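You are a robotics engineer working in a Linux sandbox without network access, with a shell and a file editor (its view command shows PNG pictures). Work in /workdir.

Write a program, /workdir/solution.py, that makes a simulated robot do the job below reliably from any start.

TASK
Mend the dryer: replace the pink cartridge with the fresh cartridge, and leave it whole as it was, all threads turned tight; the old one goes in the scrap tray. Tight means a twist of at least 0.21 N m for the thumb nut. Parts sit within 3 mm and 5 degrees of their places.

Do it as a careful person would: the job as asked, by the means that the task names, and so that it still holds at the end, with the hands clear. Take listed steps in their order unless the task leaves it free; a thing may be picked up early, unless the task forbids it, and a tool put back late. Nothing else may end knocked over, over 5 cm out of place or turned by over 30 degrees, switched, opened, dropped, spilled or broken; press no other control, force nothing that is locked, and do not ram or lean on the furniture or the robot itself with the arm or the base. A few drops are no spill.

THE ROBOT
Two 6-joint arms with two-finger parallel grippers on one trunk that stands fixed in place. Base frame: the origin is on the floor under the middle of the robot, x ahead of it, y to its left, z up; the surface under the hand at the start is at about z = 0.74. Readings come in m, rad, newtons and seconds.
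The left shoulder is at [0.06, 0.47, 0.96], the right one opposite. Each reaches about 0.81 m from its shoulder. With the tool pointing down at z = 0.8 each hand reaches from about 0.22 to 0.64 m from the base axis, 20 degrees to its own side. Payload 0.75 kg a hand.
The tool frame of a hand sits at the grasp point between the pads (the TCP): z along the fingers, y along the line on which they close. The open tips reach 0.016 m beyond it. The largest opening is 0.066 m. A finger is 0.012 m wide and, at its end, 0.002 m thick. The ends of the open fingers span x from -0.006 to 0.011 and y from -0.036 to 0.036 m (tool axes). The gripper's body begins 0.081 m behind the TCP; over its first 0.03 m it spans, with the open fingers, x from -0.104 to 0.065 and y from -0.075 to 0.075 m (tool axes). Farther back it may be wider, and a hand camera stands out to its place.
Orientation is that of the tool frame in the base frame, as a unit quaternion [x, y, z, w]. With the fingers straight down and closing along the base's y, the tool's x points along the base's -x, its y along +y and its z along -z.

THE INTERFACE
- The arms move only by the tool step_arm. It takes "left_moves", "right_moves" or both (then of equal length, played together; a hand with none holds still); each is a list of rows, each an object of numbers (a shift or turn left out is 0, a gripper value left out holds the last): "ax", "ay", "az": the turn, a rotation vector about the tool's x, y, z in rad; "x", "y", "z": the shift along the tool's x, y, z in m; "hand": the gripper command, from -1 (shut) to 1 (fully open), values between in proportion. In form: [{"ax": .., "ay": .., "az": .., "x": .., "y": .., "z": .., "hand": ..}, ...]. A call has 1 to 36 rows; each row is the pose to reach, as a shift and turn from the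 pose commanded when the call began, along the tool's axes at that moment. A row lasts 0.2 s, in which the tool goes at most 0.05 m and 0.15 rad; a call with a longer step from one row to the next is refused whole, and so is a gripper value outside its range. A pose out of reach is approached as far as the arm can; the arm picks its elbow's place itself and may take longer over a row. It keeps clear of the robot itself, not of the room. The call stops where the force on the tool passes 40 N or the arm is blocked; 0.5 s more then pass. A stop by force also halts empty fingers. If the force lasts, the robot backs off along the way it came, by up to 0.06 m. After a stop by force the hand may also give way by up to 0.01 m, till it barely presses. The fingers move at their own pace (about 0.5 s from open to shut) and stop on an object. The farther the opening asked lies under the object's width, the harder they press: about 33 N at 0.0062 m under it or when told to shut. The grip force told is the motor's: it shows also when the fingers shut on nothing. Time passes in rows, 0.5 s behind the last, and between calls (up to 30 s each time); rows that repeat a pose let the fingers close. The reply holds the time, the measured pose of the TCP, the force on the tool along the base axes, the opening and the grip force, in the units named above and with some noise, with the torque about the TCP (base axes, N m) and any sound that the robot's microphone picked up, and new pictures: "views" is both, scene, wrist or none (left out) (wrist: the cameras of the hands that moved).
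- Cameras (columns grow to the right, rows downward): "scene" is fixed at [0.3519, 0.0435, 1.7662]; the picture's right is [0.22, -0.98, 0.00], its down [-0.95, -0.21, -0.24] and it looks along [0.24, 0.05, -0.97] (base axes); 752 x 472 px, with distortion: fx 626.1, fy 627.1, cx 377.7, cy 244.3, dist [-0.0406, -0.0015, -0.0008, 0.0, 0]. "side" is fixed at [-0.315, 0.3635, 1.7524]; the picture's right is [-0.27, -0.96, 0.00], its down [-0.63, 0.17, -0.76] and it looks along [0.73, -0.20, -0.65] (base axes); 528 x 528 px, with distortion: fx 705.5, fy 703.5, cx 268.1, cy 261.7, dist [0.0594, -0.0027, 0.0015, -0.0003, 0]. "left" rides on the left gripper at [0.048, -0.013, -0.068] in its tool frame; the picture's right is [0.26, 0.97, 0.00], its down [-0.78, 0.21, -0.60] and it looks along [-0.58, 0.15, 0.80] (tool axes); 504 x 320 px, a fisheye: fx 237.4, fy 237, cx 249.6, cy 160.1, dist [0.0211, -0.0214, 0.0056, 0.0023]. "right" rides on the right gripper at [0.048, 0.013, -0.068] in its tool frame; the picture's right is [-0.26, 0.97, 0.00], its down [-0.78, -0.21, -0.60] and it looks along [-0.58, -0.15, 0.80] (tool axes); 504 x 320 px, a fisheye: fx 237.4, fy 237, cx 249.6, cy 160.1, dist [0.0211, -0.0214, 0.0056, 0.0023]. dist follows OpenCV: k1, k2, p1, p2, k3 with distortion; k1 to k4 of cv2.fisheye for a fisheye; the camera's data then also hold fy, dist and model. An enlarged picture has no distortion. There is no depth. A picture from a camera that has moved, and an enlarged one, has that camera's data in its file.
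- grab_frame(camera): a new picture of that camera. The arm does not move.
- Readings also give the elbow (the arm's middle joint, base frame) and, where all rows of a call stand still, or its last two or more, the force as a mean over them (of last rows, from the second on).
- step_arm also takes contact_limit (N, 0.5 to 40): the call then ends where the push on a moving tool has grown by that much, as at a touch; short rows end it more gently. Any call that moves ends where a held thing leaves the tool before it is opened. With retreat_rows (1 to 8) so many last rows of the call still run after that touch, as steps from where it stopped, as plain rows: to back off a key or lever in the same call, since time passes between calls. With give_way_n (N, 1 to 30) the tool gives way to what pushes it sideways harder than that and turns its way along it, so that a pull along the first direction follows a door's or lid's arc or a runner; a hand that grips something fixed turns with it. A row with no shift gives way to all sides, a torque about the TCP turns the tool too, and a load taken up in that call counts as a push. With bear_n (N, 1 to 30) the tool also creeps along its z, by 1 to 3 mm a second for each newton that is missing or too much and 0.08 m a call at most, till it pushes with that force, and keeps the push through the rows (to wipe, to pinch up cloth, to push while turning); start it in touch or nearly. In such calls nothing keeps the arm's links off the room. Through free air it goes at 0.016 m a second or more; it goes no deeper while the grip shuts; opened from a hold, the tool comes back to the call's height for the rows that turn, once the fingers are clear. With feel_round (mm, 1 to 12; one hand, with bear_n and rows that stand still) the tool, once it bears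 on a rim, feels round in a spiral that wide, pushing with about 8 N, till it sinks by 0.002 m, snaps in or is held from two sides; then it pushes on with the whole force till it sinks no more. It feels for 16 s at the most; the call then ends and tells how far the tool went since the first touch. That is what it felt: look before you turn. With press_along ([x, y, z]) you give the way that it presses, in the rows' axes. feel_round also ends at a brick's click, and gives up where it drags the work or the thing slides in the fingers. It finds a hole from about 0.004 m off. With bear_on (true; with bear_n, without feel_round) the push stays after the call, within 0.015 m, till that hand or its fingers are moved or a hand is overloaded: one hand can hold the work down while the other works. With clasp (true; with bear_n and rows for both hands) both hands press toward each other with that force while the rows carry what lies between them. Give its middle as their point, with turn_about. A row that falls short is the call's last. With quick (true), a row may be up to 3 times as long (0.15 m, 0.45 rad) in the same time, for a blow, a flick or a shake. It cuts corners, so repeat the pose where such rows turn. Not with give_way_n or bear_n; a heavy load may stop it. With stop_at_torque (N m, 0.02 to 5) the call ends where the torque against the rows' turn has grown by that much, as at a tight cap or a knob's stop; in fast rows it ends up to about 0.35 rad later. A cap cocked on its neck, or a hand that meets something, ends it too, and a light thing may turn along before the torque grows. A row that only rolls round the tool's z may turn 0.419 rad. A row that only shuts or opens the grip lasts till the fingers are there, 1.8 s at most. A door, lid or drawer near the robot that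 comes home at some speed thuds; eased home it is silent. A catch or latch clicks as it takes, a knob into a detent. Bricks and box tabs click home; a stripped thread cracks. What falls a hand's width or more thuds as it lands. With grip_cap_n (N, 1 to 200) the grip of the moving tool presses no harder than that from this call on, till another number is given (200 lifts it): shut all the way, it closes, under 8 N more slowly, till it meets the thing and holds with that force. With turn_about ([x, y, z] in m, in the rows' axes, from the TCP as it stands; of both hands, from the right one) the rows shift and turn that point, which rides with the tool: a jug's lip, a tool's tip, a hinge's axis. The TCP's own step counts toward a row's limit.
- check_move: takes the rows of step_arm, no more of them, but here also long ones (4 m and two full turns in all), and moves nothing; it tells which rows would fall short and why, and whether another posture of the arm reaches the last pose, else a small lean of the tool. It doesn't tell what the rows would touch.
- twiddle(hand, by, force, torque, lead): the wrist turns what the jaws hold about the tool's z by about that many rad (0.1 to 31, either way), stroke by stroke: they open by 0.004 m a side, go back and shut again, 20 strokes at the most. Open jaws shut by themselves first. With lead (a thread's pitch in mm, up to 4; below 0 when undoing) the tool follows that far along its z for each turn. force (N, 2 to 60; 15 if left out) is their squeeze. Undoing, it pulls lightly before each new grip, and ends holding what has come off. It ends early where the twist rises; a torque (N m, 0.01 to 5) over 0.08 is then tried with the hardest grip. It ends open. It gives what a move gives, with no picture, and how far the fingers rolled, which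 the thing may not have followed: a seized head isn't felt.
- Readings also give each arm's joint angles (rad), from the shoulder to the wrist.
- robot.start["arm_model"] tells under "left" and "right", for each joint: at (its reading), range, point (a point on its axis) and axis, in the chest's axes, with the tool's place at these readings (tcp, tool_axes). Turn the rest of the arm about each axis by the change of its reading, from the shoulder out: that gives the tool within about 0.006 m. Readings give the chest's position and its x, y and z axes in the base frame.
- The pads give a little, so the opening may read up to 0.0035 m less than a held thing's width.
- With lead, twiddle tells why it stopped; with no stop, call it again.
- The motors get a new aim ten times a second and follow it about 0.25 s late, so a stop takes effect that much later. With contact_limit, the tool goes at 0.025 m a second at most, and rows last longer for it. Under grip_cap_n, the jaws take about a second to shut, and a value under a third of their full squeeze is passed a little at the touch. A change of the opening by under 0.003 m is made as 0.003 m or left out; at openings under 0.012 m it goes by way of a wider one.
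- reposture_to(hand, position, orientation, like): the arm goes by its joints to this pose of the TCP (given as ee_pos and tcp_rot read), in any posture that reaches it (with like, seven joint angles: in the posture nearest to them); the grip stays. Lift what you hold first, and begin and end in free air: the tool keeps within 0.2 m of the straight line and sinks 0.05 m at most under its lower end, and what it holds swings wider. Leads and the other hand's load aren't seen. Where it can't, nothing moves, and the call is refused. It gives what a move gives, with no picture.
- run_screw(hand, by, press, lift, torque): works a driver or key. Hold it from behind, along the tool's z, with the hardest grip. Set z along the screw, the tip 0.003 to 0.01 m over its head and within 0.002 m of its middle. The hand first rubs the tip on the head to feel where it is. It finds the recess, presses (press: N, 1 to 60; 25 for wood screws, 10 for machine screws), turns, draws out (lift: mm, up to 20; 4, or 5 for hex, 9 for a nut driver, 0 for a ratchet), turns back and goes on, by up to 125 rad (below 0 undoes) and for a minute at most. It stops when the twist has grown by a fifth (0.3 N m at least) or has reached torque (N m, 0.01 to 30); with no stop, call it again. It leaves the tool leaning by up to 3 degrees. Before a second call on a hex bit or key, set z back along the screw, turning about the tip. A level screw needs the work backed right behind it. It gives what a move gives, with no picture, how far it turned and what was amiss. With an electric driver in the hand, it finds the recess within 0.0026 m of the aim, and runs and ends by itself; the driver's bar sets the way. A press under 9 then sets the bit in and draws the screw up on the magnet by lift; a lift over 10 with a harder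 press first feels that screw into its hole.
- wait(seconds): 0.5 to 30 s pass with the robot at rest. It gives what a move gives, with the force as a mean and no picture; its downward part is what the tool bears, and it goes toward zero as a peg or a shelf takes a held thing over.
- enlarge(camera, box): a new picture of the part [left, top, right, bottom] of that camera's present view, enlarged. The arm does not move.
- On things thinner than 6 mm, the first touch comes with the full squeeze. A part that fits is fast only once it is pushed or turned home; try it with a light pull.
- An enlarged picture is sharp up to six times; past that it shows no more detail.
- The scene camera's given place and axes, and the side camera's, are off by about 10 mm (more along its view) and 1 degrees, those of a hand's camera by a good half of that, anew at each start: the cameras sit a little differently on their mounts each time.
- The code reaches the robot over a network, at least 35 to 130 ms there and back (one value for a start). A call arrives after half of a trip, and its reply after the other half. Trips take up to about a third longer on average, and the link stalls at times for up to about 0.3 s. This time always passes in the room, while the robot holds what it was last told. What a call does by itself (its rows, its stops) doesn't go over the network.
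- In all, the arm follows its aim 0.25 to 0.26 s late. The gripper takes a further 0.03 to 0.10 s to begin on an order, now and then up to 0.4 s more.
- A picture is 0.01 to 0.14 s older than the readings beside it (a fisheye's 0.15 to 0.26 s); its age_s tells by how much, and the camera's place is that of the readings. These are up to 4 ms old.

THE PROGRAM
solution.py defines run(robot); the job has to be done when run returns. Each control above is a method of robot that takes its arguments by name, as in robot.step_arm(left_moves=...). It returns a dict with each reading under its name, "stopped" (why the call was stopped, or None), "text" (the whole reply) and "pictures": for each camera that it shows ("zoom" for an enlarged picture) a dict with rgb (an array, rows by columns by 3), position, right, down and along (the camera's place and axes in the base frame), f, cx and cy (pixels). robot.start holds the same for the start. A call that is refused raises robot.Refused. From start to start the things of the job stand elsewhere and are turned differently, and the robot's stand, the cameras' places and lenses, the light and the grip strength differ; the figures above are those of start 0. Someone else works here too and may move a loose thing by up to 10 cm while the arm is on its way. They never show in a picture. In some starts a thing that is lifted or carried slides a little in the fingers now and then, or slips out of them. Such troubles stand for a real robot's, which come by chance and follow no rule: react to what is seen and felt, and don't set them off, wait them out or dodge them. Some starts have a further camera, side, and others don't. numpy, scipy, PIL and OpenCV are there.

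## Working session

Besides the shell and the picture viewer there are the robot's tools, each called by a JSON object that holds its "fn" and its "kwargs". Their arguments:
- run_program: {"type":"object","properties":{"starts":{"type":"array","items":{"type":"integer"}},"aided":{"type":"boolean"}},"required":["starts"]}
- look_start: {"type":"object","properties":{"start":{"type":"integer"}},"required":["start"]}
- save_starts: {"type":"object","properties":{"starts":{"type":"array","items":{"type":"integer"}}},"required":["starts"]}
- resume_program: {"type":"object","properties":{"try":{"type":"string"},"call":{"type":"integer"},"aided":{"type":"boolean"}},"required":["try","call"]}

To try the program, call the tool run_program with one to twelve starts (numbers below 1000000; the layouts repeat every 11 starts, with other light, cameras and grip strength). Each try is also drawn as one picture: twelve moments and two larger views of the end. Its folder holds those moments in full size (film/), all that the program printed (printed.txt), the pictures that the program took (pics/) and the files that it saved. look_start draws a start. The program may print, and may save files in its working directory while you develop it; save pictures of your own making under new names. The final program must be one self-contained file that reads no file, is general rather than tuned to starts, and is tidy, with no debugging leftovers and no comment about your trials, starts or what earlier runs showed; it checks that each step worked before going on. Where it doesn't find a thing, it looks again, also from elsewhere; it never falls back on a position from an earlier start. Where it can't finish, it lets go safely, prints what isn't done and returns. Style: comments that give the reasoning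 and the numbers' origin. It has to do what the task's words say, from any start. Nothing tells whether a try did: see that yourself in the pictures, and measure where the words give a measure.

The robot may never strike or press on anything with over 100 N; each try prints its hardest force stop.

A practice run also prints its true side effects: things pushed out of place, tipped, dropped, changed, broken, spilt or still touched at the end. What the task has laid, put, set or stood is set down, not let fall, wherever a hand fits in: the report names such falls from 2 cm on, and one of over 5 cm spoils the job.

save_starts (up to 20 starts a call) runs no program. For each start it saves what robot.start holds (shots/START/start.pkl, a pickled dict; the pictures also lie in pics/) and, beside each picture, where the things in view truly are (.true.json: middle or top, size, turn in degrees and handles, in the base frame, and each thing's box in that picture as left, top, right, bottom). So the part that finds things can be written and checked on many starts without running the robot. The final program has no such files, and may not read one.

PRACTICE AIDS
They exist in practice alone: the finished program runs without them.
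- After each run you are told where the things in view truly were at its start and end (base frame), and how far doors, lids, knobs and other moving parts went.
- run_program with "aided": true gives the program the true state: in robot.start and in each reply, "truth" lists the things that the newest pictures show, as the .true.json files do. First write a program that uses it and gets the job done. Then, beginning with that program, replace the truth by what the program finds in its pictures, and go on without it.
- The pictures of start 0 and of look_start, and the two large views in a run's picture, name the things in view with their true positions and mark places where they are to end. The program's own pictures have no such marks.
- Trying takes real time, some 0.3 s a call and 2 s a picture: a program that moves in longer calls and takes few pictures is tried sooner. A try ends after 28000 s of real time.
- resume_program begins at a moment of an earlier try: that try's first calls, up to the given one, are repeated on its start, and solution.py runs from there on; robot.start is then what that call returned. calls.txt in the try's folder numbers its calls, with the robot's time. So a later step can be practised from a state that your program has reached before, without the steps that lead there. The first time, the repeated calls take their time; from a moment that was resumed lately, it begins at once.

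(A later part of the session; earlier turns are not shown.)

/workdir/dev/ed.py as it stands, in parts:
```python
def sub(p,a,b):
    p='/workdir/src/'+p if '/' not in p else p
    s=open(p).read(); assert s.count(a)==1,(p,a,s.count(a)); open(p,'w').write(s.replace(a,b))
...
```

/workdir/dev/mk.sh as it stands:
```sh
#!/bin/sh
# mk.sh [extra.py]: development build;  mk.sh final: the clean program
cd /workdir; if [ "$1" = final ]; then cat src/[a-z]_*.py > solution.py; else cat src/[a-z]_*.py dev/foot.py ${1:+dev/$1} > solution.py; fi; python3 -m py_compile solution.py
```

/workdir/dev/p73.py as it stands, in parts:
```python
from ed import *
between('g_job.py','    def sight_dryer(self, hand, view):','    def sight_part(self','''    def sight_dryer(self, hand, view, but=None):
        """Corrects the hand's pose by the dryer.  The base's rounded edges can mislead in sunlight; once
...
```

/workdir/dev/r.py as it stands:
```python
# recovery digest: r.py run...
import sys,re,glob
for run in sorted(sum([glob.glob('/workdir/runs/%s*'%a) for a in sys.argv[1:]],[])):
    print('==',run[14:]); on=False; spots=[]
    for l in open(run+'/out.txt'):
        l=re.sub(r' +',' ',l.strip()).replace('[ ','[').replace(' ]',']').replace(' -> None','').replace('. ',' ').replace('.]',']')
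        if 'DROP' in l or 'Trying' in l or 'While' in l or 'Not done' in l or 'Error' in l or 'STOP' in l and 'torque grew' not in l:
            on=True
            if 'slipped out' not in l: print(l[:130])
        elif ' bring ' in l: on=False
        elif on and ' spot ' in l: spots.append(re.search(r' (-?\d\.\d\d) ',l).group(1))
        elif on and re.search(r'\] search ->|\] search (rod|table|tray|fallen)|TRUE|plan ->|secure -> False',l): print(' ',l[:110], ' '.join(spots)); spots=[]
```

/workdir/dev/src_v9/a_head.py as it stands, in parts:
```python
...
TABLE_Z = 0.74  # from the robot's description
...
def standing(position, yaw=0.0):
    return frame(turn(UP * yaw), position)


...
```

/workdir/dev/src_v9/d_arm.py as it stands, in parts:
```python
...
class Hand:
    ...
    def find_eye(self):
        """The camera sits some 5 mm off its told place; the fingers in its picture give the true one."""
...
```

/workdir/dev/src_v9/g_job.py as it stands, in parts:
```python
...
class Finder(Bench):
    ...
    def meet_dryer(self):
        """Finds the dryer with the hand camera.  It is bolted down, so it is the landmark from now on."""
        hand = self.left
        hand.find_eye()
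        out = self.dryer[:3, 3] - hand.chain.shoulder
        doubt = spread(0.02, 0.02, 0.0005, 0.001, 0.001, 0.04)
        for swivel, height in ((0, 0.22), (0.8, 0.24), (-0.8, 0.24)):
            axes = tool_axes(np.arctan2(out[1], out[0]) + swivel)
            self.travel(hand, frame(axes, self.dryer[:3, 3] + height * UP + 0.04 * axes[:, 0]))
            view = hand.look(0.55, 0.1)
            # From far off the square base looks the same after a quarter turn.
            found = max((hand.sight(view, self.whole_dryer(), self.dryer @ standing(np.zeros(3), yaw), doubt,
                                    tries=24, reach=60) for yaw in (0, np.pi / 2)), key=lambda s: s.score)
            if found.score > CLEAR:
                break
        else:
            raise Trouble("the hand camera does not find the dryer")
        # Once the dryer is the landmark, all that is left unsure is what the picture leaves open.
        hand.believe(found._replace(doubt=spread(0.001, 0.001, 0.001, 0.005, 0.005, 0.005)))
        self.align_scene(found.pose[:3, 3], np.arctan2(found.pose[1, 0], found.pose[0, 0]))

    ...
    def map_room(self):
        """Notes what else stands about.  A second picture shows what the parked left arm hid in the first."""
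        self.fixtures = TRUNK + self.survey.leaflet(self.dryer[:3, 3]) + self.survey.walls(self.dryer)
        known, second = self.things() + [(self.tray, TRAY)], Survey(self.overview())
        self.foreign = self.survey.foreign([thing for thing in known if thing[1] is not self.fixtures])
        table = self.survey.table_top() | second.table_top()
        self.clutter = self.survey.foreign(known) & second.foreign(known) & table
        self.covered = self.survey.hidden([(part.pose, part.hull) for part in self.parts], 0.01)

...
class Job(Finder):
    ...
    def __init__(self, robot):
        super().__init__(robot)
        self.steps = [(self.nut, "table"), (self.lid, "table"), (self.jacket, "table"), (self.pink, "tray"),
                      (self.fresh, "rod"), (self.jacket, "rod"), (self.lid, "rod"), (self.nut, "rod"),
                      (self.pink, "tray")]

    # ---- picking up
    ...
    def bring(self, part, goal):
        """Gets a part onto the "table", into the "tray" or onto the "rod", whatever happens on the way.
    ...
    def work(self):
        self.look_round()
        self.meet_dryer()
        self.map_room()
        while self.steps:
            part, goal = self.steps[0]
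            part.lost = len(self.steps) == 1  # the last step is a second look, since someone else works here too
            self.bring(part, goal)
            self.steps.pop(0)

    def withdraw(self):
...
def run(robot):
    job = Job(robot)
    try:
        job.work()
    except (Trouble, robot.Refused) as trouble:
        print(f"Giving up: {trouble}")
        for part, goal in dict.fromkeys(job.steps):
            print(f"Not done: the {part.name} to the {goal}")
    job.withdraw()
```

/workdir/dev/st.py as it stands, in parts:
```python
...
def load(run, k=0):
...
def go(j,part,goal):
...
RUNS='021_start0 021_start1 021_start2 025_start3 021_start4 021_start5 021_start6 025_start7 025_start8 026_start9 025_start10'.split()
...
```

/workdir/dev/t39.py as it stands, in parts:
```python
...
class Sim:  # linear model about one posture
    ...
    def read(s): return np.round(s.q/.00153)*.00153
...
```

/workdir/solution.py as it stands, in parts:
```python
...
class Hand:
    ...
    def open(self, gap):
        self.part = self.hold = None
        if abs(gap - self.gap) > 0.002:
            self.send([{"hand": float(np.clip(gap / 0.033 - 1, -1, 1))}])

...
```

{"fn": "run_program", "kwargs": {"starts": [0,1,2,3,4,5,6,7], "aided": true}}

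```text
start 0: the program ran to its end; ended at 1364 s after 775 calls; force stops 0; side effects: none; picture: runs/042_start0/film.png
truly, at the start (base frame, m): fresh cartridge middle [0.66, 0.149, 0.777], turned 43.0 degrees; clear jacket middle [0.556, 0.229, 0.809], turned -45.0 degrees; dryer lid middle [0.556, 0.229, 0.862], turned -45.0 degrees; thumb nut middle [0.556, 0.229, 0.884], turned -45.0 degrees; pink cartridge middle [0.556, 0.229, 0.808], turned -45.0 degrees; gel tray top [0.602, -0.074, 0.744], turned -33.0 degrees; leaflet middle [0.773, 0.352, 0.873], turned -54.0 degrees; safety goggles middle [0.45, 0.731, 0.777], turned -30.0 degrees
truly, at the end (base frame, m): fresh cartridge middle [0.556, 0.228, 0.808], turned 45.0 degrees; clear jacket middle [0.557, 0.228, 0.809], turned -51.0 degrees; dryer lid middle [0.557, 0.229, 0.862], turned -80.0 degrees; thumb nut middle [0.556, 0.229, 0.884], turned -132.0 degrees; pink cartridge middle [0.608, -0.076, 0.781], turned -86.0 degrees; gel tray top [0.602, -0.073, 0.744], turned -33.0 degrees; safety goggles middle [0.45, 0.731, 0.777], turned -30.0 degrees
Trying again: the lid slipped out
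Trying again: the fresh cartridge slipped out
Trying again: the lid slipped out
Trying again: the nut slipped out
cpu 355

start 1: the program ran to its end; ended at 987 s after 631 calls; force stops 0; side effects: dryer spent was dropped, not set down; picture: runs/042_start1/film.png
truly, at the start (base frame, m): fresh cartridge middle [0.631, 0.107, 0.777], turned 78.0 degrees; clear jacket middle [0.556, 0.228, 0.809], turned -45.0 degrees; dryer lid middle [0.556, 0.228, 0.862], turned -45.0 degrees; thumb nut middle [0.556, 0.228, 0.884], turned -45.0 degrees; pink cartridge middle [0.556, 0.228, 0.808], turned -45.0 degrees; gel tray top [0.458, 0.056, 0.744], turned -7.0 degrees; scrap tray middle [0.458, 0.056, 0.757], turned -7.0 degrees; leaflet middle [0.728, 0.323, 0.873], turned -39.0 degrees
truly, at the end (base frame, m): fresh cartridge middle [0.556, 0.228, 0.808], turned 79.0 degrees; clear jacket middle [0.557, 0.228, 0.809], turned -35.0 degrees; dryer lid middle [0.557, 0.228, 0.862], turned -50.0 degrees; thumb nut middle [0.556, 0.228, 0.884], turned -32.0 degrees; pink cartridge middle [0.486, 0.071, 0.763], turned -9.0 degrees; gel tray top [0.459, 0.057, 0.744], turned -6.0 degrees; safety goggles middle [0.45, 0.73, 0.777], turned -30.0 degrees
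Trying again: the nut slipped out
Trying again: the jacket slipped out
Trying again: the pink cartridge slipped out
Trying again: the nut slipped out
cpu 215

start 2: the program ran to its end; ended at 1059 s after 684 calls; force stops 0; side effects: none; picture: runs/042_start2/film.png
truly, at the start (base frame, m): fresh cartridge middle [0.654, 0.139, 0.777], turned -158.0 degrees; clear jacket middle [0.556, 0.228, 0.809], turned -45.0 degrees; dryer lid middle [0.556, 0.228, 0.862], turned -45.0 degrees; thumb nut middle [0.556, 0.228, 0.884], turned -45.0 degrees; pink cartridge middle [0.556, 0.228, 0.808], turned -45.0 degrees; gel tray top [0.596, -0.128, 0.744], turned -65.0 degrees; scrap tray middle [0.596, -0.128, 0.757], turned -65.0 degrees; leaflet middle [0.716, 0.435, 0.873], turned -40.0 degrees
truly, at the end (base frame, m): fresh cartridge middle [0.557, 0.228, 0.808], turned -158.0 degrees; clear jacket middle [0.557, 0.228, 0.809], turned -51.0 degrees; dryer lid middle [0.556, 0.229, 0.862], turned -48.0 degrees; thumb nut middle [0.556, 0.228, 0.884], turned -131.0 degrees; pink cartridge middle [0.596, -0.13, 0.781], turned -96.0 degrees; gel tray top [0.597, -0.128, 0.744], turned -65.0 degrees; safety goggles middle [0.45, 0.73, 0.777], turned -30.0 degrees
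Trying again: the fresh cartridge slipped out
Trying again: the jacket slipped out
cpu 227

start 3: the program ran to its end; ended at 1015 s after 498 calls; force stops 0; side effects: none; picture: runs/042_start3/film.png
truly, at the start (base frame, m): fresh cartridge middle [0.384, 0.252, 0.777], turned -173.0 degrees; clear jacket middle [0.45, 0.334, 0.809], turned -45.0 degrees; dryer lid middle [0.45, 0.334, 0.862], turned -45.0 degrees; thumb nut middle [0.45, 0.334, 0.884], turned -45.0 degrees; pink cartridge middle [0.45, 0.334, 0.808], turned -45.0 degrees; gel tray top [0.346, 0.027, 0.744], turned -31.0 degrees; leaflet middle [0.581, 0.511, 0.873], turned -30.0 degrees
truly, at the end (base frame, m): fresh cartridge middle [0.451, 0.334, 0.808], turned -97.0 degrees; clear jacket middle [1.102, 0.175, 0.768], turned 161.0 degrees; dryer lid middle [0.365, 0.439, 0.754], turned -29.0 degrees; thumb nut middle [0.582, 0.276, 0.748], turned 104.0 degrees; pink cartridge middle [0.366, 0.022, 0.781], turned -168.0 degrees; gel tray top [0.337, 0.003, 0.744], turned -31.0 degrees; safety goggles middle [0.344, 0.836, 0.777], turned -30.0 degrees; leaflet middle [0.581, 0.511, 0.873], turned -30.0 degrees
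Trying again: the jacket is not where it was
Trying again: the fingers did not close on the jacket
Trying again: the jacket is not where it was
Giving up: harness: too many searches
Not done: the jacket to the rod
Not done: the lid to the rod
Not done: the nut to the rod
Not done: the pink cartridge to the tray
cpu 446

start 4: the program ran to its end; ended at 1154 s after 715 calls; force stops 0; side effects: dryer fresh was dropped, not set down; dryer jacket was dropped, not set down; dryer lid was dropped, not set down; picture: runs/042_start4/film.png
truly, at the start (base frame, m): fresh cartridge middle [0.48, 0.187, 0.777], turned -4.0 degrees; clear jacket middle [0.486, 0.299, 0.809], turned -45.0 degrees; dryer lid middle [0.486, 0.299, 0.862], turned -45.0 degrees; thumb nut middle [0.486, 0.299, 0.884], turned -45.0 degrees; pink cartridge middle [0.486, 0.299, 0.808], turned -45.0 degrees; gel tray top [0.504, -0.008, 0.744], turned -64.0 degrees
truly, at the end (base frame, m): fresh cartridge middle [0.486, 0.299, 0.808], turned 39.0 degrees; clear jacket middle [0.487, 0.299, 0.809], turned 80.0 degrees; dryer lid middle [0.486, 0.299, 0.862], turned -38.0 degrees; thumb nut middle [0.486, 0.299, 0.884], turned -110.0 degrees; pink cartridge middle [0.507, 0.0, 0.781], turned -74.0 degrees; gel tray top [0.504, -0.008, 0.744], turned -64.0 degrees; safety goggles middle [0.38, 0.802, 0.777], turned -30.0 degrees
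Trying again: the jacket slipped out
Trying again: the fresh cartridge slipped out
Trying again: the jacket slipped out
Trying again: the lid slipped out
cpu 232

start 5: the program ran to its end; ended at 1580 s after 917 calls; force stops 0; side effects: dryer spent was dropped, not set down; dryer jacket was dropped, not set down; dryer lid was dropped, not set down; picture: runs/042_start5/film.png
truly, at the start (base frame, m): fresh cartridge middle [0.69, 0.166, 0.777], turned -118.0 degrees; clear jacket middle [0.556, 0.228, 0.809], turned -45.0 degrees; dryer lid middle [0.556, 0.228, 0.862], turned -45.0 degrees; thumb nut middle [0.556, 0.228, 0.884], turned -45.0 degrees; pink cartridge middle [0.556, 0.228, 0.808], turned -45.0 degrees; gel tray top [0.496, -0.007, 0.744], turned 160.0 degrees; scrap tray middle [0.496, -0.007, 0.757], turned 160.0 degrees
truly, at the end (base frame, m): fresh cartridge middle [0.557, 0.228, 0.808], turned 137.0 degrees; clear jacket middle [0.556, 0.228, 0.809], turned -50.0 degrees; dryer lid middle [0.556, 0.229, 0.862], turned -94.0 degrees; thumb nut middle [0.556, 0.228, 0.884], turned 167.0 degrees; pink cartridge middle [0.495, -0.004, 0.781], turned -11.0 degrees; gel tray top [0.496, -0.007, 0.744], turned 160.0 degrees; safety goggles middle [0.45, 0.73, 0.777], turned -30.0 degrees
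Trying again: the nut slipped out
Trying again: the nut slipped out
Trying again: the lid slipped out
Trying again: the jacket slipped out
Trying again: the pink cartridge slipped out
Trying again: the nut is not where it was
Trying again: the nut lies the other way round
cpu 356

start 6: the program ran to its end; ended at 1003 s after 633 calls; force stops 0; side effects: none; picture: runs/042_start6/film.png
truly, at the start (base frame, m): fresh cartridge middle [0.598, 0.15, 0.777], turned -13.0 degrees; clear jacket middle [0.486, 0.299, 0.809], turned -45.0 degrees; dryer lid middle [0.486, 0.299, 0.862], turned -45.0 degrees; thumb nut middle [0.486, 0.299, 0.884], turned -45.0 degrees; pink cartridge middle [0.486, 0.299, 0.808], turned -45.0 degrees; gel tray top [0.518, -0.041, 0.744], turned -74.0 degrees; scrap tray middle [0.518, -0.041, 0.757], turned -74.0 degrees
truly, at the end (base frame, m): fresh cartridge middle [0.486, 0.299, 0.808], turned -5.0 degrees; clear jacket middle [0.486, 0.298, 0.809], turned -46.0 degrees; dryer lid middle [0.486, 0.299, 0.862], turned -46.0 degrees; thumb nut middle [0.486, 0.299, 0.884], turned -134.0 degrees; pink cartridge middle [0.521, -0.039, 0.781], turned -45.0 degrees; gel tray top [0.518, -0.041, 0.744], turned -74.0 degrees; safety goggles middle [0.38, 0.801, 0.777], turned -30.0 degrees; leaflet middle [0.599, 0.446, 0.873], turned -35.0 degrees
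Trying again: the lid slipped out
Trying again: the jacket slipped out
Trying again: the jacket slipped out
Trying again: the lid slipped out
cpu 212

start 7: the program ran to its end; ended at 1321 s after 755 calls; force stops 0; side effects: none; picture: runs/042_start7/film.png
truly, at the start (base frame, m): fresh cartridge middle [0.597, 0.191, 0.777], turned -87.0 degrees; clear jacket middle [0.556, 0.299, 0.809], turned -45.0 degrees; dryer lid middle [0.556, 0.299, 0.862], turned -45.0 degrees; thumb nut middle [0.556, 0.299, 0.884], turned -45.0 degrees; pink cartridge middle [0.556, 0.299, 0.808], turned -45.0 degrees; gel tray top [0.467, -0.019, 0.744], turned -71.0 degrees; scrap tray middle [0.467, -0.019, 0.757], turned -71.0 degrees
truly, at the end (base frame, m): fresh cartridge middle [0.556, 0.299, 0.808], turned -42.0 degrees; clear jacket middle [0.557, 0.299, 0.809], turned 94.0 degrees; dryer lid middle [0.557, 0.299, 0.862], turned -44.0 degrees; thumb nut middle [0.556, 0.299, 0.884], turned 123.0 degrees; pink cartridge middle [0.457, -0.014, 0.781], turned -82.0 degrees; gel tray top [0.467, -0.019, 0.744], turned -71.0 degrees; safety goggles middle [0.45, 0.801, 0.777], turned -30.0 degrees
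Trying again: the lid slipped out
Trying again: the pink cartridge slipped out
Trying again: the fresh cartridge slipped out
Trying again: the jacket slipped out
Trying again: the nut slipped out
cpu 336
```

```bash
cd /workdir/dev; python3 r.py 042_start3 042_start5 042_start1 | cut -c1-170
```

```text
== 042_start1
[92] DROP ('nut', 'table') foot [422 337 87] off rod 171
  [99] search -> True table [385 244 748] tilt 0 0.52
  [100] TRUE [388 247 748] tilt 0 
[147] DROP ('jacket', 'table') foot [553 228 91] off rod 2
  [157] search -> False rod [555 228 809] tilt 0 (22s) 0.16 0.22 0.05
  [158] TRUE [556 229 809] tilt 0 
  [158] plan -> Leg(3.81 left lean 5 table[340 320 740]) 
[215] DROP ('pink', 'tray') foot [480 81 153] off rod 165
  [223] search -> True tray [485 70 760] tilt 90 LEANING 0.51
  [224] TRUE [486 71 763] tilt 90 
[458] DROP ('nut', 'rod') foot [524 294 168] off rod 73
  [465] search -> True table [496 310 748] tilt 0 0.57
  [466] TRUE [498 311 748] tilt 0 
  [466] plan -> Leg(1.23 left lean 0 rod[554.5 228.2 875.5]) 
== 042_start3
[119] DROP ('lid', 'table') foot [446 334 135] off rod 1
  [131] search -> False rod [447 334 862] tilt 0 (60s) 0.11 0.34 0.25 0.17 0.14 0.12
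  [132] TRUE [450 334 862] tilt 0 
  [132] plan -> Leg(1.97 left lean 0 table[360 440 740]) 
[250] DROP ('fresh', 'rod') foot [380 250 145] off rod 107
  [258] search -> True table [383 251 778] tilt 0 0.56
  [259] TRUE [385 251 777] tilt 0 
  [259] plan -> Leg(0.18 left lean 0 rod[447.4 333.9 771]) 
[338] DROP ('jacket', 'rod') foot [481 358 168] off rod 41
  [350] search -> False fallen [1066 174 784] tilt 90 LEANING (28s) 0.12 0.24 0.09 0.19 0.13 0.34
  [351] TRUE [1102 175 768] tilt 90 
Trying again: no hand can take the jacket where it has to go
  [382] search -> False fallen [1066 174 784] tilt 90 LEANING (51s) 0.24 0.11 0.23 0.09 0.13 0.11 0.19 0.20 0.14 0.00 0.23
  [383] TRUE [1102 175 768] tilt 90 
Trying again: no hand can take the jacket where it has to go
  [391] search -> False rod [447 334 809] tilt 0 (24s) 0.14 0.12 0.20 0.17 0.08 0.15
  [392] TRUE [1102 175 768] tilt 90 
  [392] plan -> Leg(0.03 left lean 0 rod[447.4 333.9 764]) 
Trying again: the jacket is not where it was
  [429] search -> False tray [346 62 780] tilt 72 LEANING (40s) 0.08 0.33 0.08 0.19 0.13 0.14 0.21 0.00 0.16 0.20 0.21
  [430] TRUE [1102 175 768] tilt 90 
  [430] plan -> Leg(5.45 left lean -105 fallen[495 160 767.8]) (7s) 
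  [435] plan -> Leg(8.94 left lean 90 fallen[495 160 767.8]) (9s) 
Trying again: the fingers did not close on the jacket
  [483] search -> False tray [322 -24 788] tilt 58 LEANING (52s) 0.18 0.06 0.05 0.08 0.13 0.14 0.30 0.01 0.21
  [484] TRUE [1102 175 768] tilt 90 
  [484] plan -> Leg(7.20 left lean 55 table[540 160 740]) (8s) 
  [489] plan -> Leg(7.27 right lean 48 table[520 120 740]) (7s) 
Trying again: the jacket is not where it was
Not done: the jacket to the rod
Not done: the lid to the rod
Not done: the nut to the rod
Not done: the pink cartridge to the tray
== 042_start5
[99] DROP ('nut', 'table') foot [469 226 173] off rod 89
  [106] search -> True fallen [481 151 748] tilt 180 0.58
  [107] TRUE [480 151 748] tilt 180 
  [107] plan -> Leg(3.58 left lean -130 fallen[412 240 757.3]) (6s) 
  [157] search -> True fallen [421 242 756] tilt 90 (3s) 0.46
  [158] TRUE [419 242 756] tilt 90 
  [158] plan -> Leg(3.77 left lean 90 fallen[414.3 240 749.2]) (3s) 
[179] STOP stopped in row 4 (left hand): the held thing left the tool; the commanded pose is now the measured one
  [185] search -> True fallen [463 231 748] tilt 180 0.57
  [186] TRUE [462 231 748] tilt 180 
  [186] plan -> Leg(3.19 left lean -130 fallen[412 260 757.3]) (4s) 
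  [229] search -> True fallen [423 260 756] tilt 90 (9s) 0.44
  [230] TRUE [421 259 756] tilt 90 
  [230] plan -> Leg(2.88 left lean -70 fallen[414.3 260 749.2]) 
  [272] search -> True table [419 255 748] tilt 0 0.44
  [273] TRUE [418 254 748] tilt 0 
[291] DROP ('lid', 'table') foot [466 304 168] off rod 118
  [298] search -> True table [446 288 754] tilt 0 LEANING (5s) 0.53
  [299] TRUE [445 288 754] tilt 0 
[320] DROP ('jacket', 'table') foot [547 287 171] off rod 59
  [331] search -> False rod [557 228 809] tilt 0 (23s) 0.03 0.21 0.09 0.09 0.14
  [332] TRUE [556 228 809] tilt 0 
  [332] plan -> Leg(2.12 left lean 5 table[440 420 740]) (5s) 
[390] DROP ('pink', 'tray') foot [399 247 157] off rod 160
  [397] search -> True fallen [356 218 760] tilt 90 0.46
  [398] TRUE [354 216 759] tilt 90 
  [398] plan -> Leg(3.53 left lean -55 tray[496.8 -6 744]) (20s) 
Trying again: the nut is not where it was
  [679] search -> True fallen [353 176 748] tilt 180 0.54
  [680] TRUE [352 175 748] tilt 180 
  [680] plan -> Leg(2.86 left lean -130 fallen[354.4 194.4 757.3]) (5s) 
  [728] search -> True fallen [361 200 756] tilt 90 0.50
  [729] TRUE [358 197 755] tilt 90 
  [729] plan -> Leg(3.58 left lean -42 table[360 200 740]) (8s) 
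Trying again: the nut lies the other way round
  [738] search -> True fallen [360 199 756] tilt 90 0.43
  [739] TRUE [358 197 755] tilt 90 
  [739] plan -> Leg(3.90 left lean 48 table[360 200 740]) (7s) 
  [781] plan -> Leg(0.15 left lean 0 rod[557.4 228.5 875.5]) 
```

```bash
cd /workdir/dev; python3 r.py 042_start0 042_start2 042_start4 042_start6 042_start7 | grep -v TRUE | cut -c1-130
```

```text
== 042_start0
[112] DROP ('lid', 'table') foot [556 231 135] off rod 1
  [121] search -> False rod [555 232 862] tilt 0 (50s) 0.11 0.20
  [122] plan -> Leg(1.57 left lean 0 table[420 180 740]) 
[293] DROP ('fresh', 'rod') foot [658 152 82] off rod 130
  [301] search -> True table [663 163 778] tilt 0 0.63
  [302] plan -> Leg(3.89 left lean 30 table[500 100 740]) (4s) 
  [337] plan -> Leg(0.14 left lean 5 rod[555.1 231.6 771]) 
[479] DROP ('lid', 'rod') foot [540 288 169] off rod 59
  [486] search -> True fallen [491 296 754] tilt 180 (14s) 0.63
  [487] plan -> Leg(11.24 left lean -122 fallen[370.6 390.6 765.7]) (3s) 
  [525] search -> True table [357 370 754] tilt 0 (15s) 0.56
  [526] plan -> Leg(0.05 left lean 0 rod[555.1 231.6 848]) 
[608] DROP ('nut', 'rod') foot [524 380 82] off rod 152
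  [615] search -> True table [519 381 748] tilt 0 0.62
  [616] plan -> Leg(0.02 left lean 0 rod[555.1 231.6 875.5]) 
== 042_start2
[286] DROP ('fresh', 'rod') foot [574 57 36] off rod 175
  [294] search -> True table [600 79 778] tilt 0 (10s) 0.61
  [295] plan -> Leg(2.98 left lean 25 table[420 -20 740]) (5s) 
  [335] plan -> Leg(0.37 left lean 10 rod[556.3 231.6 771]) 
[413] DROP ('jacket', 'rod') foot [434 211 166] off rod 124
  [420] search -> True table [436 180 785] tilt 0 0.43
  [421] plan -> Leg(0.16 left lean 5 rod[556.3 231.6 764]) 
== 042_start4
[158] DROP ('jacket', 'table') foot [469 388 190] off rod 92
  [169] search -> False fallen [387 635 768] tilt 90 (8s) 0.39 0.07 0.43 0.24 0.24
  [170] plan -> Leg(4.29 left lean -48 table[360 540 740]) (9s) 
[307] DROP ('fresh', 'rod') foot [487 205 207] off rod 92
  [314] search -> True table [479 186 778] tilt 0 0.65
  [315] plan -> Leg(0.08 left lean 0 rod[486.5 296.9 771]) 
[395] DROP ('jacket', 'rod') foot [467 430 165] off rod 135
  [402] search -> True fallen [330 674 768] tilt 90 0.49
  [403] plan -> Leg(5.27 left lean -55 table[360 540 740]) (12s) 
  [440] plan -> Leg(0.01 left lean 0 rod[486.5 296.9 764]) 
[527] DROP ('lid', 'rod') foot [369 334 164] off rod 123
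  [534] search -> True table [365 325 754] tilt 0 (6s) 0.59
  [535] plan -> Leg(0.37 left lean 0 rod[486.5 296.9 848]) 
== 042_start6
[122] DROP ('lid', 'table') foot [361 379 135] off rod 150
  [129] search -> True table [366 381 754] tilt 0 (7s) 0.53
[145] DROP ('jacket', 'table') foot [484 299 144] off rod 3
  [156] search -> False rod [486 297 809] tilt 0 (19s) 0.19 0.09 0.16 0.18 0.18
  [157] plan -> Leg(2.23 left lean 0 table[360 100 740]) 
[336] DROP ('jacket', 'rod') foot [360 99 55] off rod 235
  [349] search -> False table [359 100 785] tilt 0 (9s) 0.38 0.26 0.22 0.00 0.13 0.19
  [350] plan -> Leg(0.00 left lean 0 rod[486.2 296.8 764]) 
[426] DROP ('lid', 'rod') foot [426 367 165] off rod 93
  [433] search -> True table [405 374 754] tilt 0 (8s) 0.52
  [434] plan -> Leg(0.54 left lean 0 rod[486.2 296.8 848]) 
== 042_start7
[107] STOP stopped in row 7 (left hand): the held thing left the tool; the commanded pose is now the measured one
  [115] search -> False rod [555 301 862] tilt 0 (52s) 0.10 0.51 0.18 0.18
  [116] plan -> Leg(1.59 left lean 0 table[400 340 740]) 
[199] DROP ('pink', 'tray') foot [555 301 68] off rod 1
  [211] search -> False rod [555 301 809] tilt 0 (22s) 0.12 0.22 0.10 0.23 0.14
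  [212] plan -> Leg(1.49 left lean 10 tray[454 -5.5 744]) 
[265] DROP ('fresh', 'rod') foot [574 343 161] off rod 46
  [272] search -> True fallen [610 415 760] tilt 90 0.67
  [273] plan -> Leg(5.49 left lean -55 table[380 480 740]) (11s) 
  [307] plan -> Leg(0.05 left lean 0 rod[555.4 301.1 771]) 
[381] DROP ('jacket', 'rod') foot [455 353 174] off rod 113
  [388] search -> True fallen [467 381 768] tilt 90 LEANING 0.40
  [389] plan -> Leg(4.03 left lean -48 table[380 480 740]) (12s) 
  [425] plan -> Leg(0.06 left lean 0 rod[555.4 301.1 764]) 
[559] DROP ('nut', 'rod') foot [565 323 156] off rod 24
  [566] search -> True fallen [658 328 756] tilt 90 (10s) 0.55
  [567] plan -> Leg(12.37 left lean -70 fallen[454.3 500 749.2]) 
  [611] search -> True table [450 498 748] tilt 0 0.66
  [612] plan -> Leg(0.05 left lean 0 rod[555.4 301.1 875.5]) 
```

```bash
cd /workdir/runs; ls 042_start4; for r in 0[234]*; do [ -f $r/out.txt ] || continue; grep -q DROP $r/out.txt && continue; awk -v r=$r '/ bring /{if(p&&!pl)print r, last; p=0; pl=0; last=$0} /slipped out/{p=1; pl=0} /plan ->/{pl=1}' $r/out.txt; done
```

```text
calls.txt
dbg
film
film.png
fits.pkl
log.pkl
out.txt
pics
printed.txt
solution.py
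state_105.pkl
state_140.pkl
state_206.pkl
state_288.pkl
state_380.pkl
state_510.pkl
state_590.pkl
state_710.pkl
state_9.pkl
survey.pkl
032_start23 [157 t250] bring jacket table
034_start30 [163 t254] bring jacket table
038_start38 [146 t237] bring jacket table
```

```bash
cd /workdir/dev; python3 - <<'E'
from ed import *
sub('g_job.py','''        hand = self.left
        hand.find_eye()
''','''        hand = min(self.hands, key=lambda hand: norm(hand.chain.shoulder - self.dryer[:3, 3]))
        hand.find_eye()
''')
sub('g_job.py','what the parked left arm hid in the first.','what that hand, while parked, hid in the first.')
E
cat > t102.py <<'E'
from st import *
import t71x
rng=np.random.default_rng(int(sys.argv[1]))
for k in range(int(sys.argv[2])):
    i=rng.choice([0,1,2,5,7,8,10]); j=load(RUNS[i]); d=j.dryer[:3,3]
    while True:
        a=np.radians(rng.uniform(-135,-15)); r=rng.uniform(.10,.19); f=d+r*np.array([np.cos(a),np.sin(a),0])
        t=np.r_[rng.uniform(.34,.62),rng.uniform(-.15,.07),TABLE_Z]
        if norm(f-t)>.125 and norm(t-d)>.19: break
    j.fresh.pose=standing(f); j.tray=standing(t,rng.uniform(0,3.14))
    out=[part.name[:3]+go(j,part,goal) for part,goal in ((j.nut,'table'),(j.lid,'table'),(j.jacket,'table'),(j.pink,'tray'),(j.fresh,'rod'),(j.jacket,'rod'),(j.lid,'rod'),(j.nut,'rod'))]
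    cs=[float(c) for c in re.findall(r' c([\d.]+)',' '.join(out))]
    print(i,'fresh',(f[:2]*100).round(),'%.2f'%norm((f-j.left.chain.shoulder)[:2]),'tray',(t[:2]*100).round(),'max %.1f'%max(cs),[o for o in out if 'FAIL' in o or any(float(c)>7 for c in re.findall(r' c([\d.]+)',o))],flush=True)
E
sed -i 's/^import t71x/import re/' t102.py; (OMP_NUM_THREADS=1 timeout 560 python3 t102.py 1 14 > /tmp/a.txt 2>&1 &  OMP_NUM_THREADS=1 timeout 560 python3 t102.py 2 14 > /tmp/b.txt 2>&1; wait); cat /tmp/a.txt /tmp/b.txt
```

```text
5 fresh [66. 19.] 0.67 tray [61. -8.] max 7.1 ['fre l25 c7.1 table[52 12]; l5 c0.3 rod; 4s']
5 fresh [67. 15.] 0.69 tray [ 49. -14.] max 4.7 []
8 fresh [50. 10.] 0.58 tray [42. -5.] max 4.3 []
5 fresh [56. 11.] 0.62 tray [41.  2.] max 2.5 []
5 fresh [74. 17.] 0.74 tray [54. -3.] max 8.2 ['fre l55 c8.2 table[36  8]; l5 c0.1 rod; 4s']
5 fresh [48.  6.] 0.58 tray [ 48. -12.] max 3.3 []
5 fresh [64.  7.] 0.71 tray [35. -3.] max 3.6 []
8 fresh [42. 14.] 0.49 tray [58. -2.] max 5.5 []
2 fresh [60.  9.] 0.66 tray [ 55. -12.] max 2.9 []
8 fresh [62. 13.] 0.66 tray [39.  3.] max 3.1 []
5 fresh [71. 13.] 0.73 tray [59. -5.] max 7.2 ['fre l45 c7.2 table[36  6]; l5 c0.1 rod; 3s']
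0 fresh [45. 12.] 0.52 tray [54.  3.] max 3.0 []
5 fresh [65.  8.] 0.70 tray [ 61. -12.] max 4.2 []
1 fresh [68. 16.] 0.69 tray [ 51. -14.] max 5.2 []
8 fresh [49.  9.] 0.57 tray [37. -2.] max 2.3 []
1 fresh [51. 13.] 0.57 tray [42. -1.] max 3.8 []
1 fresh [57.  7.] 0.65 tray [46. -1.] max 4.1 []
1 fresh [64. 12.] 0.67 tray [39. -7.] max 4.6 []
7 fresh [65. 22.] 0.64 tray [60. -5.] max 6.9 []
10 fresh [46. 17.] 0.50 tray [40.  4.] max 2.3 []
5 fresh [63. 11.] 0.67 tray [48. -2.] max 3.7 []
8 fresh [56. 11.] 0.62 tray [43. -3.] max 3.1 []
1 fresh [66. 15.] 0.68 tray [61. -2.] max 5.1 []
0 fresh [56. 11.] 0.62 tray [ 39. -11.] max 3.2 []
1 fresh [44. 10.] 0.53 tray [37. -5.] max 3.5 []
0 fresh [51.  8.] 0.59 tray [ 50. -14.] max 2.6 []
5 fresh [63. 16.] 0.65 tray [ 42. -15.] max 8.8 ['fre l25 c8.8 table[50 12]; l5 c0.2 rod; 4s']
10 fresh [47. 17.] 0.50 tray [61. -5.] max 5.2 []
```

```bash
cd /workdir/dev; ./mk.sh final; wc -l ../solution.py; awk 'length>120' ../solution.py; grep -n -i 'trial\|start [0-9]\|earlier run\|debug\|truth\|open(.*\.\|pickle\|TODO\|layout' ../solution.py | grep -v 'hand.open\|self.open'; grep -n 'print(' ../solution.py; python3 - <<'E'
import tokenize,ast
s=open('/workdir/solution.py').read()
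for t in tokenize.generate_tokens(open('/workdir/solution.py').readline):
    if t.type==tokenize.COMMENT and not t.string.startswith('# ----'): print(t.start[0],t.string[:118])
E
```

```text
1906 ../solution.py
1855:                print(f"While getting clear: {trouble}")
1873:                print(f"Trying again: {trouble}")
1895:                print(f"The {hand.side} hand is not parked: {trouble}")
1903:        print(f"Giving up: {trouble}")
1905:            print(f"Not done: the {part.name} to the {goal}")
24 # from the robot's description
100 # An ink tells how the inside of a piece differs from what lies around it, as weights
101 # of red, green and blue.  ANY takes each change of colour, as bare metal and glass need.
114 # corners where the real thing goes on
161 # All shapes stand on z = 0.  Their sizes were measured in enlarged pictures.
162 # A part's last piece is the rim of its hole; an underside shows only once the part has fallen.
180 # base and tabs
181 # nozzles
183 # the rod, too thick to slip between the points of a gripper
189 # slab and shoulders
192 # How far a part may be from where it is believed to be: shifts and turns about its middle, base axes.
211 # in the base frame, as last seen
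213 # poses that a search has given and no grip has borne out
254 # pose: of the shape in the camera's frame
255 # Scores: a bare table gets 0.1, a shiny or clear part in poor light 0.25, and most things 0.4 to 0.7.
257 # px from which an edge draws the outline, halved step by step
269 # Divided by the brightness around it, an edge counts the same in light and shade;
270 # the 30 grey levels keep the grain of black areas from counting as edges.
302 # seen edge on, a face only repeats the solid's outline
319 # A shape's own pieces are shrunk so as not to hide their rims; others are grown for safety.
343 # A step of 5 % counts half: that is about twice the grain.
374 # slope: by how many px each point moves outward for a twist of the shape
379 # least squares, weighing each edge by how near it has come
387 # The score is the share of the outline that lies on edges, less a little for straying
388 # and a lot for straying by more than four deviations.
420 # in deviations of the fit, which are some 0.2 px
442 # the elbow is straight at 0.2, where the arm can't be steered
443 # the shoulder's command runs this far ahead of it, and has to stay in range
444 # the arms mirror
485 # the readings' error, as the description gives it
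495 # shift and turn about the TCP, base axes, from the read pose to the true one
496 # (joints, error, its covariance) as the camera has found them
497 # poses in which things went wrong; the hand is not planned into them again
498 # what is in the fingers, and its pose in the tool frame
503 # The joints' angles are rounded to 1 mrad; the position, told to 0.1 mm, refines them.
509 # friction alone makes this up to 5 N
544 # the newer, the better
553 # the picture is up to 0.26 s old
585 # once more, as if the hand were as unsure as at the start
614 # after a stop the robot aims at where it is
620 # a thinned path has steps of about 1, which are left whole
629 # the encoders count in steps of 1.5 mrad
681 # in free air, a longer lead is more likely misjudged than real
687 # a joint follows only the part of its pull that exceeds its slack
701 # something bears the hand, and it would only drag on that
746 # Colours are taken as ratios to the table's, which fills most of the space
747 # in front of the robot; that takes out the light and the camera's cast.
748 # The limits lie about half way between the table's colour and the thing's.
755 # Glare makes the table as white as paper, but it has no edges.  So the bare table
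756 # is every smooth patch that on the whole has the table's colour.
761 # 25 square cm
837 # the yaws are tried 0.4 rad apart
854 # a third of an A4 sheet
857 # drops the lid where it seems to touch
917 # kind: "rod", "tray", "table", or "fallen" for all else
927 # a part's foot passes this high, so that a small slide does not snag it
931 # The seats follow from the shapes.  The lid is taken by its boss and tall parts some 20 mm under their tops.
932 # Nut and lid tip upright by themselves from 68 and 80 degrees on, where their middles pass their rims.
940 # leaflet and walls follow
941 # unknown things, and those on the table
986 # the wrist is 0.2 m behind the TCP
998 # upper arm and forearm
1038 # best from above, pads upright
1051 # no farther roll can do better
1115 # the gripper's body needs that much
1116 # keep out of the cartridges' way
1118 # upright, a hand gets 0.59 m from its shoulder
1239 # the cells that the parts hid in the first survey
1319 # From far off the square base looks the same after a quarter turn.
1326 # Once the dryer is the landmark, all that is left unsure is what the picture leaves open.
1337 # Half a turn changes only the side of the nozzles, and there the table is not bare.
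1373 # The small black nut shows its tilt poorly, and on the dryer the base's rims pass for a part's foot.
1459 # it has to cover cells that may show it, too
1462 # the two differ only in colour, and their caps not even in that
1507 # the rod is an M8
1508 # N m read beyond friction: 0.21 is asked, and the gears may swallow a fifth
1509 # that, and three times the reading's noise
1510 # a stroke goes from -ROLL to ROLL of the wrist's 3.05
1548 # the finger tips are on the table
1567 # the pads give by up to 3.5 mm
1595 # a full correction would overshoot
1621 # a part that has swung on the way calls for another posture
1636 # a stretched arm can stick in free air, too, so an early stop is tried again
1684 # From beside the rod the camera sees the rod's tip, which the part hides later.
1690 # wound back, the wrist has a stroke left to start the thread with
1717 # off the wrist's axis, it is turned only after a new grip
1774 # it takes six turns, or seven strokes
1797 # twice what the thread's length calls for
1800 # not yet a turn on the thread, which takes the nut only under a light push
1814 # half a stroke
1817 # a single reading is 0.02 N m unsure
1864 # what is in doubt is put in place anew
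1876 # they may stem from a false sighting
1886 # the last step is a second look, since someone else works here too
```

```bash
cd /workdir/dev; python3 - <<'E'
from ed import *
sub('g_job.py','''(self.lid, "rod"), (self.nut, "rod"),
                      (self.pink, "tray")]
''','''(self.lid, "rod"), (self.nut, "rod")]
''')
sub('g_job.py','''            part, goal = self.steps[0]
            part.lost = len(self.steps) == 1  # the last step is a second look, since someone else works here too
            self.bring(part, goal)
            self.steps.pop(0)
''','''            self.bring(*self.steps[0])
            self.steps.pop(0)
        self.pink.lost = True  # this calls for a second look at it, since someone else works here too
        self.bring(self.pink, "tray")
''')
sub('g_job.py','in dict.fromkeys(job.steps):','in job.steps:')
E
./mk.sh final; rm -rf src_v10; cp -r ../src src_v10; tail -62 ../solution.py; grep -n 'lost' ../solution.py
```

```text
            try:
                if hand.part and not part.on_rod:
                    held = hand.pose @ hand.hold
                    self.raise_part(hand, Place("rod" if self.on_dryer(held)[0] < 0.03 else "table", held))
                    self.carry(self.aside(part, [Grip(0, hand, 0, hand.hold, None)]))
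                elif hand.pose[2, 3] < hand.chain.shoulder[2] + 0.07:
                    hand.open(max(hand.gap, self.opening(part)))
                    hand.line(moved(hand.pose, UP * 0.04))
                return
            except Trouble as trouble:
                print(f"While getting clear: {trouble}")
        if hand.part:
            self.lower(hand, moved(hand.pose, UP * (TABLE_Z - hand.pose[2, 3])), 0.004)
            self.let_go(hand)

    def bring(self, part, goal):
        """Gets a part onto the "table", into the "tray" or onto the "rod", whatever happens on the way.
        A fall can cost four rounds, so there are enough for three."""
        for _ in range(14):
            sure = not part.lost or self.search(part) or goal == "tray"  # what is in doubt is put in place anew
            fixes = [len(hand.fixes) for hand in self.hands]
            try:
                if sure and self.place_of(part).kind == goal and (goal != "rod" or self.secure(part)):
                    return
                leg = self.plan(part, goal)
                if self.pick(part, leg.grip):
                    self.carry(leg)
            except Trouble as trouble:
                print(f"Trying again: {trouble}")
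                for hand, count in zip(self.hands, fixes):
                    self.get_clear(hand, part)
                    del hand.fixes[count:]  # they may stem from a false sighting
                part.lost, part.on_rod = True, False
        raise Trouble(f"the {part.name} would not go to the {goal}")

    def work(self):
        self.look_round()
        self.meet_dryer()
        self.map_room()
        while self.steps:
            self.bring(*self.steps[0])
            self.steps.pop(0)
        self.pink.lost = True  # this calls for a second look at it, since someone else works here too
        self.bring(self.pink, "tray")

    def withdraw(self):
        for hand in self.hands:
            try:
                self.hover(hand)
            except Trouble as trouble:
                print(f"The {hand.side} hand is not parked: {trouble}")


def run(robot):
    job = Job(robot)
    try:
        job.work()
    except (Trouble, robot.Refused) as trouble:
        print(f"Giving up: {trouble}")
        for part, goal in job.steps:
            print(f"Not done: the {part.name} to the {goal}")
    job.withdraw()
212:        self.on_rod = self.lost = False
962:        return [part for part in self.parts if part.pose is not None and not part.lost
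1423:        """Finds a part anew, and tells whether that is beyond doubt.  If it was lost over the rod or
1440:        part.lost, part.on_rod = False, part.pose is seat
1646:            part.lost = True
1863:            sure = not part.lost or self.search(part) or goal == "tray"  # what is in doubt is put in place anew
1876:                part.lost, part.on_rod = True, False
1886:        self.pink.lost = True  # this calls for a second look at it, since someone else works here too
```

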